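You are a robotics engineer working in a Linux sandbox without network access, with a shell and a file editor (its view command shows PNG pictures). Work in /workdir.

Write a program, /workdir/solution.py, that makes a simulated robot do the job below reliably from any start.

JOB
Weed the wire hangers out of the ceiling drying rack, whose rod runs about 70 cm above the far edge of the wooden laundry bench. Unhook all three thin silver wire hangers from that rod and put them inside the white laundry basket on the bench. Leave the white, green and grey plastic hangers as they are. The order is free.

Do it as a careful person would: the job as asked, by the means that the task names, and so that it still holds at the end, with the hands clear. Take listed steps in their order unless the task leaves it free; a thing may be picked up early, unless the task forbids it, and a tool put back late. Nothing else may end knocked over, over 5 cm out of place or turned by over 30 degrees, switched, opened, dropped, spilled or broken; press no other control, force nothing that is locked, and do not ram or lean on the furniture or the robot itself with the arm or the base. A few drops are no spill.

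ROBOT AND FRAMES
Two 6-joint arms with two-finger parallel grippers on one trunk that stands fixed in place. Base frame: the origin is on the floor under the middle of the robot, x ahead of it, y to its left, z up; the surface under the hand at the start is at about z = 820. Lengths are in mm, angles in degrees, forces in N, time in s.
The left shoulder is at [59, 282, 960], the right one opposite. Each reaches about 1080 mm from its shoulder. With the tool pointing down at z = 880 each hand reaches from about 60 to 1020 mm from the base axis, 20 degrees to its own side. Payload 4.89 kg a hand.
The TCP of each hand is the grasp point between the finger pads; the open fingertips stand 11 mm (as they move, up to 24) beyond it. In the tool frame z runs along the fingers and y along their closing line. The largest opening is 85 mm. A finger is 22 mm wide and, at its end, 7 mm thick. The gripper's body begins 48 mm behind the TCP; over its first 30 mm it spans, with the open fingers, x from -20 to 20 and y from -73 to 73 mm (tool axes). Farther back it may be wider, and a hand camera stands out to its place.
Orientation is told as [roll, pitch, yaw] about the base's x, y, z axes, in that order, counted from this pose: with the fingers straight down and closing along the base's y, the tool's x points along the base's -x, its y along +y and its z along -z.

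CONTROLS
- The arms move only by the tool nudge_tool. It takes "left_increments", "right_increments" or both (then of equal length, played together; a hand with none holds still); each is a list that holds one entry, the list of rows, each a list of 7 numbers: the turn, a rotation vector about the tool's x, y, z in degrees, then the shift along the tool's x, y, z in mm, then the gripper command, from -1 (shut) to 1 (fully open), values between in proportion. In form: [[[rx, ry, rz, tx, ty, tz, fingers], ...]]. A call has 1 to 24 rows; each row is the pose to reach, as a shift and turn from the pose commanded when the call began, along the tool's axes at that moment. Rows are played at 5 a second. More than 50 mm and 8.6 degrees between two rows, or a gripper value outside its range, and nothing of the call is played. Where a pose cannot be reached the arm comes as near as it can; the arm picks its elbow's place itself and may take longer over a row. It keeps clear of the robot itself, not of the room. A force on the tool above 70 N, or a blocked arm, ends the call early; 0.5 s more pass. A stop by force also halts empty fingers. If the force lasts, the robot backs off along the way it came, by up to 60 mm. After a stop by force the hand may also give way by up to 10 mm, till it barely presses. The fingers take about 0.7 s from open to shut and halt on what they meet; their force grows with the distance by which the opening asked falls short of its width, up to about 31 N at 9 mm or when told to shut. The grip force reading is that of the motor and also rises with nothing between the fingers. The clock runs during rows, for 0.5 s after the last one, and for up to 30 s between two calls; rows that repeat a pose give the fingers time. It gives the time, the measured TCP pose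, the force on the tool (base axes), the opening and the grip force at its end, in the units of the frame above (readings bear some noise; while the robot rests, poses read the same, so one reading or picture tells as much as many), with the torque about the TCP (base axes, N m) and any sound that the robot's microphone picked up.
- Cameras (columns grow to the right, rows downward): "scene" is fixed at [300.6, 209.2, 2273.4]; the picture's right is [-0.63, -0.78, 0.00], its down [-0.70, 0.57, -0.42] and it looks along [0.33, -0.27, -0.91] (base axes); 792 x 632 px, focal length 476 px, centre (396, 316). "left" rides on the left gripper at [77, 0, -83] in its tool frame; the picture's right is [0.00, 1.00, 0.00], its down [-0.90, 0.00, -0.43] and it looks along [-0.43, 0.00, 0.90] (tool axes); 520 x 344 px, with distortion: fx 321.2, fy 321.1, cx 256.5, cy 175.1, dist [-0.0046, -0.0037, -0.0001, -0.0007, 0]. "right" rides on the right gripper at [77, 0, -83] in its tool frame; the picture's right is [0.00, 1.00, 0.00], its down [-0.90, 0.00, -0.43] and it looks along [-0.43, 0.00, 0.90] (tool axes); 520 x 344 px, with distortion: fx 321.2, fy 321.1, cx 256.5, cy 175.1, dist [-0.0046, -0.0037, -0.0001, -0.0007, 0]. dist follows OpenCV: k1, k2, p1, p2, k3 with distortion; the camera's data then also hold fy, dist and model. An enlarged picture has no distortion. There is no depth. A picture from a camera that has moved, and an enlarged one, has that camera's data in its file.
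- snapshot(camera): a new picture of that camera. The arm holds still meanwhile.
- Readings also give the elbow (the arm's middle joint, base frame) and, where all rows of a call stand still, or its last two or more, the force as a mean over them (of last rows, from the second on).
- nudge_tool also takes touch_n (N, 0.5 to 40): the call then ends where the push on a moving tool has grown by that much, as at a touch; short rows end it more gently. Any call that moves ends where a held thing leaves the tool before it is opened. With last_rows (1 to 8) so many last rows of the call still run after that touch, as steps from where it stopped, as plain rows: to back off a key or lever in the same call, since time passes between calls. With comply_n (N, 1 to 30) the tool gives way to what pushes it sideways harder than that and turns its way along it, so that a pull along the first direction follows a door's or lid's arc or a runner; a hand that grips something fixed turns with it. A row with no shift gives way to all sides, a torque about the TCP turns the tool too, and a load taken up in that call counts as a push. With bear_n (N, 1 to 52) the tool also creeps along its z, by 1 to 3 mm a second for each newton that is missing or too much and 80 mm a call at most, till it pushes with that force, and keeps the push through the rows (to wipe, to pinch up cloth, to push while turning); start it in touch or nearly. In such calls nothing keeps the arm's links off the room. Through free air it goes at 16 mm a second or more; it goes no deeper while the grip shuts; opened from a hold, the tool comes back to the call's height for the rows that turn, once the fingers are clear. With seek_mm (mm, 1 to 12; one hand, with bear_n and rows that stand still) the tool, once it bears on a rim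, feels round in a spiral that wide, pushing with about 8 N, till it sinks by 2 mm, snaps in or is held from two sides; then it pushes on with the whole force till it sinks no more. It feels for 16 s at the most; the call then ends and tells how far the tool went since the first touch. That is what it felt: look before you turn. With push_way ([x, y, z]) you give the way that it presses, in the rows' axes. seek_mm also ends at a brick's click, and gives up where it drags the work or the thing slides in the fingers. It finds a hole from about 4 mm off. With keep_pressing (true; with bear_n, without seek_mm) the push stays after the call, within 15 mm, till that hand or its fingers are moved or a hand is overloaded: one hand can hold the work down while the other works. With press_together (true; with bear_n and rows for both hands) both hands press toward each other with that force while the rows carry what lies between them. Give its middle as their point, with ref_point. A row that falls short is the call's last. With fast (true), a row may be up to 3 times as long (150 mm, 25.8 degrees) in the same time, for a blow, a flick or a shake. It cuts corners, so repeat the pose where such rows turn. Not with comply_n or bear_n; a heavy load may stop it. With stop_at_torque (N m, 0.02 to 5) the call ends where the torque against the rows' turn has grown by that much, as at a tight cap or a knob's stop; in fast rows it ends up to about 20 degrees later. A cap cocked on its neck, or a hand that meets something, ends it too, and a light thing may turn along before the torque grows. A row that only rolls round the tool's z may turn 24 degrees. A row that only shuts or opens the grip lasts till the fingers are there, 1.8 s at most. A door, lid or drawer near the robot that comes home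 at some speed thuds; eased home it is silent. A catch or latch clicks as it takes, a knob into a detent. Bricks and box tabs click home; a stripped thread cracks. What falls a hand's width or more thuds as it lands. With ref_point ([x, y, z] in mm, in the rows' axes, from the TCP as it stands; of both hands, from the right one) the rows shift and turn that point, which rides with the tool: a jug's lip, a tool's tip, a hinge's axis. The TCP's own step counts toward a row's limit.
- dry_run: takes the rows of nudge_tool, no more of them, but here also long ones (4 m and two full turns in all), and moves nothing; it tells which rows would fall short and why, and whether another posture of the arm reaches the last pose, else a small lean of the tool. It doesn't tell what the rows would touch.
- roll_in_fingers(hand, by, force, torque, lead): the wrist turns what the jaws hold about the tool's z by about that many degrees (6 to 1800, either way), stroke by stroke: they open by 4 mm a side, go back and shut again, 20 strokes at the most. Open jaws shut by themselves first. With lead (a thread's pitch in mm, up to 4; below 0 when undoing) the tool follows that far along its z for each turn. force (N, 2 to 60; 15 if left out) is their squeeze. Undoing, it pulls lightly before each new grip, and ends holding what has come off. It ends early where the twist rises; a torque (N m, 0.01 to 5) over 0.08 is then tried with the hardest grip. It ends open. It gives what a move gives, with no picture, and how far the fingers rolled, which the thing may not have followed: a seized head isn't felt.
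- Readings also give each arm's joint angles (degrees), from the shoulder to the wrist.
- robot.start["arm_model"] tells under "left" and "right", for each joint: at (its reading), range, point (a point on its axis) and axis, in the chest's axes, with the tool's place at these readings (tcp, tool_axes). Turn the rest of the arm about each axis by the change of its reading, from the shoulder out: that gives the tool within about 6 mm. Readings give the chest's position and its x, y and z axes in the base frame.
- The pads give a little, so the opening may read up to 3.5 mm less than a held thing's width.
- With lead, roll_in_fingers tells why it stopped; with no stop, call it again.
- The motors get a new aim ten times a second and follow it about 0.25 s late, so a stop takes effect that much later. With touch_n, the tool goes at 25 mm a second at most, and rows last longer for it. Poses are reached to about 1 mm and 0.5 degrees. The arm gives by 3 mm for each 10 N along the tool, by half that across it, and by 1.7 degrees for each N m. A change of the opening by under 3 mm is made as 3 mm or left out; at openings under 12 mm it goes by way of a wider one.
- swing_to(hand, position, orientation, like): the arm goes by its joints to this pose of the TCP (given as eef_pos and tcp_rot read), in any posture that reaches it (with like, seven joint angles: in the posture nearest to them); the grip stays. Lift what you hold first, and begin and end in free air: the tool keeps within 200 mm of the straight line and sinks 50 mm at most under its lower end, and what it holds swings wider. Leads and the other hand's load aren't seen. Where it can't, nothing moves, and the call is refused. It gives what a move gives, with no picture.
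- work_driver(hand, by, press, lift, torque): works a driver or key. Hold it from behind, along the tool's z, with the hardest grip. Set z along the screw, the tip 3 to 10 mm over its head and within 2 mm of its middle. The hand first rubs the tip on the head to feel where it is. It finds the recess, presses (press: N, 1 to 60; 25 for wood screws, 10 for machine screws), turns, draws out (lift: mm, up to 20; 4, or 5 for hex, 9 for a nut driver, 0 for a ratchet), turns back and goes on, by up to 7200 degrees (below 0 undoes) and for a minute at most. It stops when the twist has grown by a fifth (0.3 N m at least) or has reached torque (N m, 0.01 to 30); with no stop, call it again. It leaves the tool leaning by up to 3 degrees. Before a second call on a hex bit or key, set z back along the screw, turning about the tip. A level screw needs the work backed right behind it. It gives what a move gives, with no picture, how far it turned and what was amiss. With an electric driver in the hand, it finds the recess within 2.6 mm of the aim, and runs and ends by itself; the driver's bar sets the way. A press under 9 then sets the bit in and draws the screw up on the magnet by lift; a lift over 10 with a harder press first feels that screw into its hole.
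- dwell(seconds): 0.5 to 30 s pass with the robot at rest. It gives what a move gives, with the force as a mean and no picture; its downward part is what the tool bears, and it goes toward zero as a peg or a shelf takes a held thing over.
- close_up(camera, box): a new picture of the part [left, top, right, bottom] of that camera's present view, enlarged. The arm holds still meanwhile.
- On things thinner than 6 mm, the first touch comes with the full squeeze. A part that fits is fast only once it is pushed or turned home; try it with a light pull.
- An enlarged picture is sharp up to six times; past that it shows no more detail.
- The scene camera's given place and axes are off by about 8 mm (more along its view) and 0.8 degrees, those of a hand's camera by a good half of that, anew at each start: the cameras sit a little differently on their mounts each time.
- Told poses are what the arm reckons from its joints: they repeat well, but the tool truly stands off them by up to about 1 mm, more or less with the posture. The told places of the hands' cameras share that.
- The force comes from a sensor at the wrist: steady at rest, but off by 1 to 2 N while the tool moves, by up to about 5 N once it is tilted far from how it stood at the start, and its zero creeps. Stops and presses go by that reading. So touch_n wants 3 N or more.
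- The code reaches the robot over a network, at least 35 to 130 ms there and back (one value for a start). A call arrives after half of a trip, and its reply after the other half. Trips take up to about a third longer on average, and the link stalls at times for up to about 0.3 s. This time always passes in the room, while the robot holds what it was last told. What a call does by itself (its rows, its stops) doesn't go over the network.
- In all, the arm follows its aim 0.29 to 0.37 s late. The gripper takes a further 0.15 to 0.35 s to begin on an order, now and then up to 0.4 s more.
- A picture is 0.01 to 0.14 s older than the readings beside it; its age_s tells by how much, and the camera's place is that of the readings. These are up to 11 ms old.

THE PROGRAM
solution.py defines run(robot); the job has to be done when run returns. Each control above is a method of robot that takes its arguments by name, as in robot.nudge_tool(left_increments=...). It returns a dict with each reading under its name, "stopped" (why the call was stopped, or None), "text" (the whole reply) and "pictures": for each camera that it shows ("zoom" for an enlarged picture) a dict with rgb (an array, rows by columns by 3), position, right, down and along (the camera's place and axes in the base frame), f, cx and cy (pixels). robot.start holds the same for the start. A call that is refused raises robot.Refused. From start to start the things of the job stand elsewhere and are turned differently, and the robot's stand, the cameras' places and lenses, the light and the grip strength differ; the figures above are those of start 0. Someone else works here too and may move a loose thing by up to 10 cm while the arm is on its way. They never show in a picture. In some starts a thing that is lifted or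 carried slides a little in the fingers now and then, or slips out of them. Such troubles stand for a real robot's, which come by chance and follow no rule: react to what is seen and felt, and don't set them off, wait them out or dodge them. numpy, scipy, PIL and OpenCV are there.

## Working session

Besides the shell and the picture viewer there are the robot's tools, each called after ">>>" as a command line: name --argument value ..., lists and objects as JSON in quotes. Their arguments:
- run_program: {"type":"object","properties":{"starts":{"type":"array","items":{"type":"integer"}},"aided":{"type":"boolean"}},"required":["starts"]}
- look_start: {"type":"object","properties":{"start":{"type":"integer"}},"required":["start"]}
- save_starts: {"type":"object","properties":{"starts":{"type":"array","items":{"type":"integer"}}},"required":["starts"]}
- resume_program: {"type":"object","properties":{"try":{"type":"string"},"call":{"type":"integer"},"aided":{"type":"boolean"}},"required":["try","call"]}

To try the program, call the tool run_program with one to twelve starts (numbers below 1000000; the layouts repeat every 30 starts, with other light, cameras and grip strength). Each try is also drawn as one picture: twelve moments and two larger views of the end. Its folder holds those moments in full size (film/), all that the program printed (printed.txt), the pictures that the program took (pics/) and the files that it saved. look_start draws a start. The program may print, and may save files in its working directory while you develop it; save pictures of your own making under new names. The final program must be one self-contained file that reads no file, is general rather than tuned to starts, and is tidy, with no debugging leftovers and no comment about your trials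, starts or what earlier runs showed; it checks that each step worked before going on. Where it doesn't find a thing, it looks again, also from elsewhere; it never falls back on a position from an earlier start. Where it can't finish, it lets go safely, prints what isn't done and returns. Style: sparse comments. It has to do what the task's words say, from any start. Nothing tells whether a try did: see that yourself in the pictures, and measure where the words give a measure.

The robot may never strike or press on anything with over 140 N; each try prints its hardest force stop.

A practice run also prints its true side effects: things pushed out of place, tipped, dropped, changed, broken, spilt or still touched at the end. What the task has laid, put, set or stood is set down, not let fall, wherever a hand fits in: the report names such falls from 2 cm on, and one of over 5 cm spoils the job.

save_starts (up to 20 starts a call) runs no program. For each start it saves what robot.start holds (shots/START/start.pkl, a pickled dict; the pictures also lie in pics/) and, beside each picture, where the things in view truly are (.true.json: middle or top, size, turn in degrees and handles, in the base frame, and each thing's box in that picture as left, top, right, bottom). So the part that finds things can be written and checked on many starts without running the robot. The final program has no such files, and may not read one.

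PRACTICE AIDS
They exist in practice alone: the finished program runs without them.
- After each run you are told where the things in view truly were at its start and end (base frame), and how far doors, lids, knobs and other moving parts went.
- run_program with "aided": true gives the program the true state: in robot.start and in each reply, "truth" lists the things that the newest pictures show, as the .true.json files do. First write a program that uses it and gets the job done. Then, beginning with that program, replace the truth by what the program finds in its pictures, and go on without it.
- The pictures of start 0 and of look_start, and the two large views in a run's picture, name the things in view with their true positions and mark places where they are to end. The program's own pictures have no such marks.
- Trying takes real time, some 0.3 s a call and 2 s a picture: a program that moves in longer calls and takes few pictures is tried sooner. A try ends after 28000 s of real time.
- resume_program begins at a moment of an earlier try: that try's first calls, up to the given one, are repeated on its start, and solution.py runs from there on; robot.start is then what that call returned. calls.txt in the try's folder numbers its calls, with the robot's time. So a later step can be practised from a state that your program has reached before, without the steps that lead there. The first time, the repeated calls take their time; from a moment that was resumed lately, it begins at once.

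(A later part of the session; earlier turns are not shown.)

>>> run_program --starts '[238,239,242,243,244,245,246,270,277,255,252,301]'

```text
start 238: the program ran to its end; ended at 393 s after 177 calls; force stops 0; side effects: none; picture: runs/064_start238/film.png
truly, at the start (base frame, mm): wire hanger middle [940.0, -197.0, 1409.0], turned 4.0 degrees; laundry basket middle [380.0, -182.0, 955.0], turned -90.0 degrees; wire hanger middle [940.0, -110.0, 1409.0], turned 163.0 degrees; wire hanger middle [940.0, -41.0, 1409.0], turned -17.0 degrees; peg jaw middle [615.0, -424.0, 825.0], turned to -0.0 degrees (shut 0.0, open 16.0); clothes peg middle [609.0, -430.0, 825.0], turned -15.0 degrees
truly, at the end (base frame, mm): wire hanger middle [354.0, -181.0, 826.0], turned 90.0 degrees; laundry basket middle [380.0, -182.0, 955.0], turned -90.0 degrees; wire hanger middle [358.0, -183.0, 830.0], turned -90.0 degrees; wire hanger middle [368.0, -182.0, 834.0], turned 91.0 degrees
truly, parts that move: peg jaw turns from 0 (shut) to 16 (open) degrees: -0 at the start, -0 to -0 on the way, -0 at the end; right rack extension slides from -190 (shut) to 120 (open) mm: 0 at the start, 0 to 0 on the way, 0 at the end; peg jaw turns from 0 (shut) to 16 (open) degrees: -0 at the start, -0 to -0 on the way, -0 at the end; peg jaw turns from 0 (shut) to 16 (open) degrees: -0 at the start, -0 to -0 on the way, -0 at the end; peg jaw turns from 0 (shut) to 16 (open) degrees: -0 at the start, -0 to -0 on the way, -0 at the end; peg jaw turns from 0 (shut) to 16 (open) degrees: -0 at the start, -0 to -0 on the way, -0 at the end; drying rack slides from 0 (shut) to 850 (open) mm: -0 at the start, -0 to -0 on the way, -0 at the end; peg jaw turns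 from 0 (shut) to 16 (open) degrees: -0 at the start, -0 to -0 on the way, -0 at the end
Done: all 3 wire hangers lie in the basket.

start 239: the program ran to its end; ended at 403 s after 178 calls; force stops 0; side effects: none; picture: runs/064_start239/film.png
truly, at the start (base frame, mm): wire hanger middle [940.0, -197.0, 1409.0], turned 4.0 degrees; laundry basket middle [380.0, -182.0, 955.0], turned -90.0 degrees; wire hanger middle [940.0, -110.0, 1409.0], turned 163.0 degrees; wire hanger middle [940.0, -41.0, 1409.0], turned -17.0 degrees
truly, at the end (base frame, mm): wire hanger middle [359.0, -176.0, 826.0], turned 91.0 degrees; laundry basket middle [380.0, -182.0, 955.0], turned -90.0 degrees; wire hanger middle [360.0, -177.0, 830.0], turned -88.0 degrees; wire hanger middle [370.0, -178.0, 834.0], turned 91.0 degrees
truly, parts that move: right rack extension slides from -190 (shut) to 120 (open) mm: 0 at the start, 0 to 0 on the way, 0 at the end; sock clip turns from 0 (shut) to 30 (open) degrees: -0 at the start, -0 to -0 on the way, -0 at the end; peg jaw turns from 0 (shut) to 16 (open) degrees: -0 at the start, -0 to -0 on the way, -0 at the end; peg jaw turns from 0 (shut) to 16 (open) degrees: -0 at the start, -0 to -0 on the way, -0 at the end; peg jaw turns from 0 (shut) to 16 (open) degrees: -0 at the start, -0 to -0 on the way, -0 at the end; peg jaw turns from 0 (shut) to 16 (open) degrees: -0 at the start, -0 to -0 on the way, -0 at the end; peg jaw turns from 0 (shut) to 16 (open) degrees: -0 at the start, -0 to -0 on the way, -0 at the end; peg jaw turns from 0 (shut) to 16 (open) degrees: -0 at the start, -0 to -0 on the way, -0 at the end
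Done: all 3 wire hangers lie in the basket.

start 242: the program ran to its end; ended at 375 s after 179 calls; force stops 0; side effects: none; picture: runs/064_start242/film.png
truly, at the start (base frame, mm): wire hanger middle [940.0, -297.0, 1409.0], turned 4.0 degrees; laundry basket middle [357.0, -157.0, 955.0], turned 90.0 degrees; wire hanger middle [940.0, -210.0, 1409.0], turned 163.0 degrees; wire hanger middle [940.0, -141.0, 1409.0], turned -17.0 degrees; peg jaw middle [615.0, -406.0, 825.0], turned to -0.0 degrees (shut 0.0, open 16.0); clothes peg middle [609.0, -412.0, 825.0], turned -15.0 degrees; plastic hanger middle [940.0, 289.0, 1410.0], turned -175.0 degrees
truly, at the end (base frame, mm): wire hanger middle [380.0, -156.0, 826.0], turned -93.0 degrees; laundry basket middle [357.0, -157.0, 955.0], turned 90.0 degrees; wire hanger middle [375.0, -154.0, 830.0], turned 89.0 degrees; wire hanger middle [366.0, -156.0, 834.0], turned -92.0 degrees
truly, parts that move: peg jaw turns from 0 (shut) to 16 (open) degrees: -0 at the start, -0 to -0 on the way, -0 at the end; right rack extension slides from -190 (shut) to 120 (open) mm: 0 at the start, 0 to 0 on the way, 0 at the end; peg jaw turns from 0 (shut) to 16 (open) degrees: -0 at the start, -0 to -0 on the way, -0 at the end; peg jaw turns from 0 (shut) to 16 (open) degrees: -0 at the start, -0 to -0 on the way, -0 at the end; peg jaw turns from 0 (shut) to 16 (open) degrees: -0 at the start, -0 to -0 on the way, -0 at the end; peg jaw turns from 0 (shut) to 16 (open) degrees: -0 at the start, -0 to -0 on the way, -0 at the end; peg jaw turns from 0 (shut) to 16 (open) degrees: -0 at the start, -0 to -0 on the way, -0 at the end; peg jaw turns from 0 (shut) to 16 (open) degrees: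 -0 at the start, -0 to -0 on the way, -0 at the end
Done: all 3 wire hangers lie in the basket.

start 243: the program ran to its end; ended at 360 s after 171 calls; force stops 0; side effects: none; picture: runs/064_start243/film.png
truly, at the start (base frame, mm): wire hanger middle [940.0, -297.0, 1409.0], turned 4.0 degrees; laundry basket middle [380.0, -149.0, 955.0], turned -90.0 degrees; wire hanger middle [940.0, -210.0, 1409.0], turned 163.0 degrees; wire hanger middle [940.0, -141.0, 1409.0], turned -17.0 degrees; plastic hanger middle [940.0, 289.0, 1410.0], turned -175.0 degrees
truly, at the end (base frame, mm): wire hanger middle [404.0, -154.0, 826.0], turned -86.0 degrees; laundry basket middle [380.0, -149.0, 955.0], turned -90.0 degrees; wire hanger middle [401.0, -148.0, 830.0], turned 92.0 degrees; wire hanger middle [391.0, -153.0, 834.0], turned -87.0 degrees
truly, parts that move: right rack extension slides from -190 (shut) to 120 (open) mm: 0 at the start, 0 to 0 on the way, 0 at the end; peg jaw turns from 0 (shut) to 16 (open) degrees: -0 at the start, -0 to -0 on the way, -0 at the end; peg jaw turns from 0 (shut) to 16 (open) degrees: -0 at the start, -0 to -0 on the way, -0 at the end; peg jaw turns from 0 (shut) to 16 (open) degrees: -0 at the start, -0 to -0 on the way, -0 at the end; peg jaw turns from 0 (shut) to 16 (open) degrees: -0 at the start, -0 to -0 on the way, -0 at the end; peg jaw turns from 0 (shut) to 16 (open) degrees: -0 at the start, -0 to -0 on the way, -0 at the end; peg jaw turns from 0 (shut) to 16 (open) degrees: -0 at the start, -0 to -0 on the way, -0 at the end; peg jaw turns from 0 (shut) to 16 (open) degrees: -0 at the start, -0 to -0 on the way, -0 at the end
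Done: all 3 wire hangers lie in the basket.

start 244: the program ran to its end; ended at 365 s after 171 calls; force stops 0; side effects: none; picture: runs/064_start244/film.png
truly, at the start (base frame, mm): wire hanger middle [940.0, -197.0, 1409.0], turned 4.0 degrees; laundry basket middle [358.0, -160.0, 955.0], turned -90.0 degrees; wire hanger middle [940.0, -110.0, 1409.0], turned 163.0 degrees; wire hanger middle [940.0, -41.0, 1409.0], turned -17.0 degrees; clothes peg middle [692.0, -281.0, 825.0], turned -70.0 degrees; peg jaw middle [700.0, -283.0, 825.0], turned to -0.0 degrees (shut 0.0, open 16.0)
truly, at the end (base frame, mm): wire hanger middle [383.0, -165.0, 826.0], turned -85.0 degrees; laundry basket middle [358.0, -160.0, 955.0], turned -90.0 degrees; wire hanger middle [377.0, -157.0, 830.0], turned 94.0 degrees; wire hanger middle [367.0, -162.0, 834.0], turned -85.0 degrees
truly, parts that move: peg jaw turns from 0 (shut) to 16 (open) degrees: -0 at the start, -0 to -0 on the way, -0 at the end; right rack extension slides from -190 (shut) to 120 (open) mm: 0 at the start, 0 to 0 on the way, 0 at the end; peg jaw turns from 0 (shut) to 16 (open) degrees: -0 at the start, -0 to -0 on the way, -0 at the end; peg jaw turns from 0 (shut) to 16 (open) degrees: -0 at the start, -0 to -0 on the way, -0 at the end; peg jaw turns from 0 (shut) to 16 (open) degrees: -0 at the start, -0 to -0 on the way, -0 at the end; peg jaw turns from 0 (shut) to 16 (open) degrees: -0 at the start, -0 to -0 on the way, -0 at the end; peg jaw turns from 0 (shut) to 16 (open) degrees: -0 at the start, -0 to -0 on the way, -0 at the end; peg jaw turns from 0 (shut) to 16 (open) degrees: -0 at the start, -0 to -0 on the way, -0 at the end
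Done: all 3 wire hangers lie in the basket.

start 245: the program ran to its end; ended at 401 s after 185 calls; force stops 0; side effects: none; picture: runs/064_start245/film.png
truly, at the start (base frame, mm): wire hanger middle [940.0, -297.0, 1409.0], turned 4.0 degrees; laundry basket middle [356.0, -250.0, 955.0], turned -90.0 degrees; wire hanger middle [940.0, -210.0, 1409.0], turned 163.0 degrees; wire hanger middle [940.0, -141.0, 1409.0], turned -17.0 degrees; plastic hanger middle [940.0, 289.0, 1410.0], turned -175.0 degrees
truly, at the end (base frame, mm): wire hanger middle [331.0, -247.0, 826.0], turned 89.0 degrees; laundry basket middle [356.0, -250.0, 955.0], turned -90.0 degrees; wire hanger middle [336.0, -255.0, 830.0], turned -91.0 degrees; wire hanger middle [344.0, -252.0, 834.0], turned 88.0 degrees
truly, parts that move: right rack extension slides from -190 (shut) to 120 (open) mm: 0 at the start, 0 to 0 on the way, 0 at the end; peg jaw turns from 0 (shut) to 16 (open) degrees: -0 at the start, -0 to -0 on the way, -0 at the end; peg jaw turns from 0 (shut) to 16 (open) degrees: -0 at the start, -0 to -0 on the way, -0 at the end; peg jaw turns from 0 (shut) to 16 (open) degrees: -0 at the start, -0 to -0 on the way, -0 at the end; peg jaw turns from 0 (shut) to 16 (open) degrees: -0 at the start, -0 to -0 on the way, -0 at the end; peg jaw turns from 0 (shut) to 16 (open) degrees: -0 at the start, -0 to -0 on the way, -0 at the end; drying rack slides from 0 (shut) to 850 (open) mm: -0 at the start, -0 to -0 on the way, -0 at the end; peg jaw turns from 0 (shut) to 16 (open) degrees: -0 at the start, -0 to -0 on the way, -0 at the end
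Done: all 3 wire hangers lie in the basket.

start 246: the program ran to its end; ended at 363 s after 173 calls; force stops 0; side effects: none; picture: runs/064_start246/film.png
truly, at the start (base frame, mm): wire hanger middle [940.0, -297.0, 1409.0], turned 4.0 degrees; laundry basket middle [380.0, -164.0, 955.0], turned -90.0 degrees; wire hanger middle [940.0, -211.0, 1409.0], turned 163.0 degrees; wire hanger middle [940.0, -141.0, 1409.0], turned -17.0 degrees; plastic hanger middle [940.0, 289.0, 1410.0], turned -176.0 degrees
truly, at the end (base frame, mm): wire hanger middle [401.0, -173.0, 826.0], turned -85.0 degrees; laundry basket middle [380.0, -164.0, 955.0], turned -90.0 degrees; wire hanger middle [363.0, -167.0, 830.0], turned -93.0 degrees; wire hanger middle [391.0, -174.0, 834.0], turned -86.0 degrees
truly, parts that move: right rack extension slides from -190 (shut) to 120 (open) mm: 0 at the start, 0 to 0 on the way, 0 at the end; peg jaw turns from 0 (shut) to 16 (open) degrees: -0 at the start, -0 to -0 on the way, -0 at the end; peg jaw turns from 0 (shut) to 16 (open) degrees: -0 at the start, -0 to -0 on the way, -0 at the end; peg jaw turns from 0 (shut) to 16 (open) degrees: -0 at the start, -0 to -0 on the way, -0 at the end; peg jaw turns from 0 (shut) to 16 (open) degrees: -0 at the start, -0 to -0 on the way, -0 at the end; peg jaw turns from 0 (shut) to 16 (open) degrees: -0 at the start, -0 to -0 on the way, -0 at the end; peg jaw turns from 0 (shut) to 16 (open) degrees: -0 at the start, -0 to -0 on the way, -0 at the end; peg jaw turns from 0 (shut) to 16 (open) degrees: -0 at the start, -0 to -0 on the way, -0 at the end
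Done: all 3 wire hangers lie in the basket.

start 270: the program ran to its end; ended at 425 s after 172 calls; force stops 0; side effects: none; picture: runs/064_start270/film.png
truly, at the start (base frame, mm): wire hanger middle [940.0, -297.0, 1409.0], turned 4.0 degrees; laundry basket middle [530.0, -51.0, 955.0], turned -12.0 degrees; wire hanger middle [940.0, -210.0, 1409.0], turned 163.0 degrees; wire hanger middle [940.0, -141.0, 1409.0], turned -17.0 degrees; plastic hanger middle [940.0, 289.0, 1410.0], turned -175.0 degrees
truly, at the end (base frame, mm): wire hanger middle [527.0, -73.0, 826.0], turned 168.0 degrees; laundry basket middle [530.0, -52.0, 955.0], turned -13.0 degrees; wire hanger middle [527.0, -72.0, 830.0], turned -12.0 degrees; wire hanger middle [529.0, -63.0, 834.0], turned 167.0 degrees; plastic hanger middle [940.0, 21.0, 1405.0], turned 167.0 degrees; plastic hanger middle [940.0, 43.0, 1410.0], turned -12.0 degrees; plastic hanger middle [940.0, 0.0, 1410.0], turned -15.0 degrees; plastic hanger middle [940.0, -21.0, 1410.0], turned -16.0 degrees; plastic hanger middle [940.0, 102.0, 1410.0], turned -1.0 degrees
truly, parts that move: right rack extension slides from -190 (shut) to 120 (open) mm: 0 at the start, 0 to 0 on the way, 0 at the end; peg jaw turns from 0 (shut) to 16 (open) degrees: -0 at the start, -0 to -0 on the way, -0 at the end; peg jaw turns from 0 (shut) to 16 (open) degrees: -0 at the start, -0 to -0 on the way, -0 at the end; peg jaw turns from 0 (shut) to 16 (open) degrees: -0 at the start, -0 to -0 on the way, -0 at the end; peg jaw turns from 0 (shut) to 16 (open) degrees: -0 at the start, -0 to -0 on the way, -0 at the end; peg jaw turns from 0 (shut) to 16 (open) degrees: -0 at the start, -0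 to -0 on the way, -0 at the end; peg jaw turns from 0 (shut) to 16 (open) degrees: -0 at the start, -0 to -0 on the way, -0 at the end; drying rack slides from 0 (shut) to 850 (open) mm: -0 at the start, -0 to -0 on the way, -0 at the end
Done: all 3 wire hangers lie in the basket.

start 277: the program ran to its end; ended at 367 s after 177 calls; force stops 0; side effects: none; picture: runs/064_start277/film.png
truly, at the start (base frame, mm): wire hanger middle [940.0, -397.0, 1409.0], turned 4.0 degrees; laundry basket middle [352.0, -135.0, 955.0], turned 83.0 degrees; wire hanger middle [940.0, -311.0, 1409.0], turned 163.0 degrees; wire hanger middle [940.0, -241.0, 1409.0], turned -17.0 degrees; plastic hanger middle [592.0, 415.0, 823.0], turned -90.0 degrees; plastic hanger middle [940.0, 289.0, 1410.0], turned 3.0 degrees
truly, at the end (base frame, mm): wire hanger middle [382.0, -139.0, 826.0], turned -95.0 degrees; laundry basket middle [356.0, -135.0, 955.0], turned 84.0 degrees; wire hanger middle [376.0, -133.0, 830.0], turned 84.0 degrees; wire hanger middle [366.0, -133.0, 834.0], turned -96.0 degrees
truly, parts that move: right rack extension slides from -190 (shut) to 120 (open) mm: 0 at the start, 0 to 0 on the way, 0 at the end; peg jaw turns from 0 (shut) to 16 (open) degrees: -0 at the start, -0 to -0 on the way, -0 at the end; peg jaw turns from 0 (shut) to 16 (open) degrees: -0 at the start, -0 to -0 on the way, -0 at the end; peg jaw turns from 0 (shut) to 16 (open) degrees: -0 at the start, -0 to -0 on the way, -0 at the end; peg jaw turns from 0 (shut) to 16 (open) degrees: -0 at the start, -0 to -0 on the way, -0 at the end; peg jaw turns from 0 (shut) to 16 (open) degrees: -0 at the start, -0 to -0 on the way, -0 at the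 end; peg jaw turns from 0 (shut) to 16 (open) degrees: -0 at the start, -0 to -0 on the way, -0 at the end; drying rack slides from 0 (shut) to 850 (open) mm: -0 at the start, -0 to -0 on the way, -0 at the end
Done: all 3 wire hangers lie in the basket.

start 255: the program ran to its end; ended at 357 s after 170 calls; force stops 0; side effects: none; picture: runs/064_start255/film.png
truly, at the start (base frame, mm): wire hanger middle [940.0, -297.0, 1409.0], turned 4.0 degrees; laundry basket middle [336.0, -110.0, 955.0], turned 92.0 degrees; wire hanger middle [940.0, -210.0, 1409.0], turned 163.0 degrees; wire hanger middle [940.0, -141.0, 1409.0], turned -17.0 degrees; clothes peg middle [692.0, -293.0, 825.0], turned -70.0 degrees; peg jaw middle [700.0, -295.0, 825.0], turned to -0.0 degrees (shut 0.0, open 16.0); peg jaw middle [615.0, -334.0, 825.0], turned to -0.0 degrees (shut 0.0, open 16.0); clothes peg middle [609.0, -340.0, 825.0], turned -15.0 degrees; peg tray middle [810.0, -277.0, 842.0], turned -90.0 degrees; clothes peg middle [803.0, -268.0, 829.0], turned 0.0 degrees; peg jaw middle [808.0, -261.0, 829.0], turned to -0.0 degrees (shut 0.0, open 16.0); peg jaw middle [814.0, -285.0, 829.0], turned to -0.0 degrees (shut 0.0, open 16.0); clothes peg middle [810.0, -292.0, 829.0], turned -2.0 degrees; clothes peg middle [803.0, -221.0, 829.0], turned -2.0 degrees; peg jaw middle [813.0, -332.0, 829.0], turned to -0.0 degrees (shut 0.0, open 16.0); peg jaw middle [818.0, -308.0, 829.0], turned to -0.0 degrees (shut 0.0, open 16.0)
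truly, at the end (base frame, mm): wire hanger middle [359.0, -121.0, 826.0], turned -83.0 degrees; laundry basket middle [336.0, -110.0, 955.0], turned 92.0 degrees; wire hanger middle [353.0, -110.0, 830.0], turned 94.0 degrees; wire hanger middle [345.0, -112.0, 834.0], turned -87.0 degrees
truly, parts that move: peg jaw turns from 0 (shut) to 16 (open) degrees: -0 at the start, -0 to -0 on the way, -0 at the end; peg jaw turns from 0 (shut) to 16 (open) degrees: -0 at the start, -0 to -0 on the way, -0 at the end; peg jaw turns from 0 (shut) to 16 (open) degrees: -0 at the start, -0 to -0 on the way, -0 at the end; peg jaw turns from 0 (shut) to 16 (open) degrees: -0 at the start, -0 to -0 on the way, -0 at the end; peg jaw turns from 0 (shut) to 16 (open) degrees: -0 at the start, -0 to -0 on the way, -0 at the end; peg jaw turns from 0 (shut) to 16 (open) degrees: -0 at the start, -0 to -0 on the way, -0 at the end; right rack extension slides from -190 (shut) to 120 (open) mm: 0 at the start, 0 to 0 on the way, 0 at the end; peg jaw turns from 0 (shut) to 16 (open) degrees: -0 at the start, -0 to -0 on the way, -0 at the end
Done: all 3 wire hangers lie in the basket.

start 252: the program ran to its end; ended at 355 s after 171 calls; force stops 0; side effects: none; picture: runs/064_start252/film.png
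truly, at the start (base frame, mm): wire hanger middle [940.0, -197.0, 1409.0], turned 4.0 degrees; laundry basket middle [374.0, 107.0, 955.0], turned -91.0 degrees; wire hanger middle [940.0, -110.0, 1409.0], turned 163.0 degrees; wire hanger middle [940.0, -41.0, 1409.0], turned -17.0 degrees; clothes peg middle [609.0, -227.0, 825.0], turned -15.0 degrees; peg jaw middle [615.0, -221.0, 825.0], turned to -0.0 degrees (shut 0.0, open 16.0)
truly, at the end (base frame, mm): wire hanger middle [395.0, 107.0, 826.0], turned -91.0 degrees; laundry basket middle [374.0, 107.0, 955.0], turned -91.0 degrees; wire hanger middle [391.0, 106.0, 830.0], turned 90.0 degrees; wire hanger middle [383.0, 107.0, 834.0], turned -91.0 degrees
truly, parts that move: peg jaw turns from 0 (shut) to 16 (open) degrees: -0 at the start, -0 to -0 on the way, -0 at the end; right rack extension slides from -190 (shut) to 120 (open) mm: 0 at the start, 0 to 0 on the way, 0 at the end; peg jaw turns from 0 (shut) to 16 (open) degrees: -0 at the start, -0 to -0 on the way, -0 at the end; peg jaw turns from 0 (shut) to 16 (open) degrees: -0 at the start, -0 to -0 on the way, -0 at the end; peg jaw turns from 0 (shut) to 16 (open) degrees: -0 at the start, -0 to -0 on the way, -0 at the end; peg jaw turns from 0 (shut) to 16 (open) degrees: -0 at the start, -0 to -0 on the way, -0 at the end; peg jaw turns from 0 (shut) to 16 (open) degrees: -0 at the start, -0 to -0 on the way, -0 at the end; drying rack slides from 0 (shut) to 850 (open) mm: -0 at the start, -0 to -0 on the way, -0 at the end
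Done: all 3 wire hangers lie in the basket.

start 301: the program ran to its end; ended at 410 s after 179 calls; force stops 0; side effects: none; picture: runs/064_start301/film.png
truly, at the start (base frame, mm): wire hanger middle [940.0, -397.0, 1409.0], turned 4.0 degrees; laundry basket middle [357.0, -420.0, 955.0], turned 89.0 degrees; wire hanger middle [940.0, -311.0, 1409.0], turned 163.0 degrees; wire hanger middle [940.0, -241.0, 1409.0], turned -17.0 degrees; plastic hanger middle [592.0, 415.0, 823.0], turned -90.0 degrees; sponge middle [300.0, 300.0, 836.0]
truly, at the end (base frame, mm): wire hanger middle [332.0, -391.0, 826.0], turned 89.0 degrees; laundry basket middle [359.0, -409.0, 955.0], turned 89.0 degrees; wire hanger middle [331.0, -397.0, 830.0], turned -92.0 degrees; wire hanger middle [347.0, -394.0, 834.0], turned 88.0 degrees
truly, parts that move: right rack extension slides from -190 (shut) to 120 (open) mm: 0 at the start, 0 to 0 on the way, 0 at the end; peg jaw turns from 0 (shut) to 16 (open) degrees: -0 at the start, -0 to -0 on the way, -0 at the end; peg jaw turns from 0 (shut) to 16 (open) degrees: -0 at the start, -0 to -0 on the way, -0 at the end; peg jaw turns from 0 (shut) to 16 (open) degrees: -0 at the start, -0 to -0 on the way, -0 at the end; peg jaw turns from 0 (shut) to 16 (open) degrees: -0 at the start, -0 to -0 on the way, -0 at the end; peg jaw turns from 0 (shut) to 16 (open) degrees: -0 at the start, -0 to -0 on the way, -0 at the end; peg jaw turns from 0 (shut) to 16 (open) degrees: -0 at the start, -0 to -0 on the way, -0 at the end; drying rack slides from 0 (shut) to 850 (open) mm: -0 at the start, -0 to -0 on the way, -0 at the end
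Done: all 3 wire hangers lie in the basket.
```

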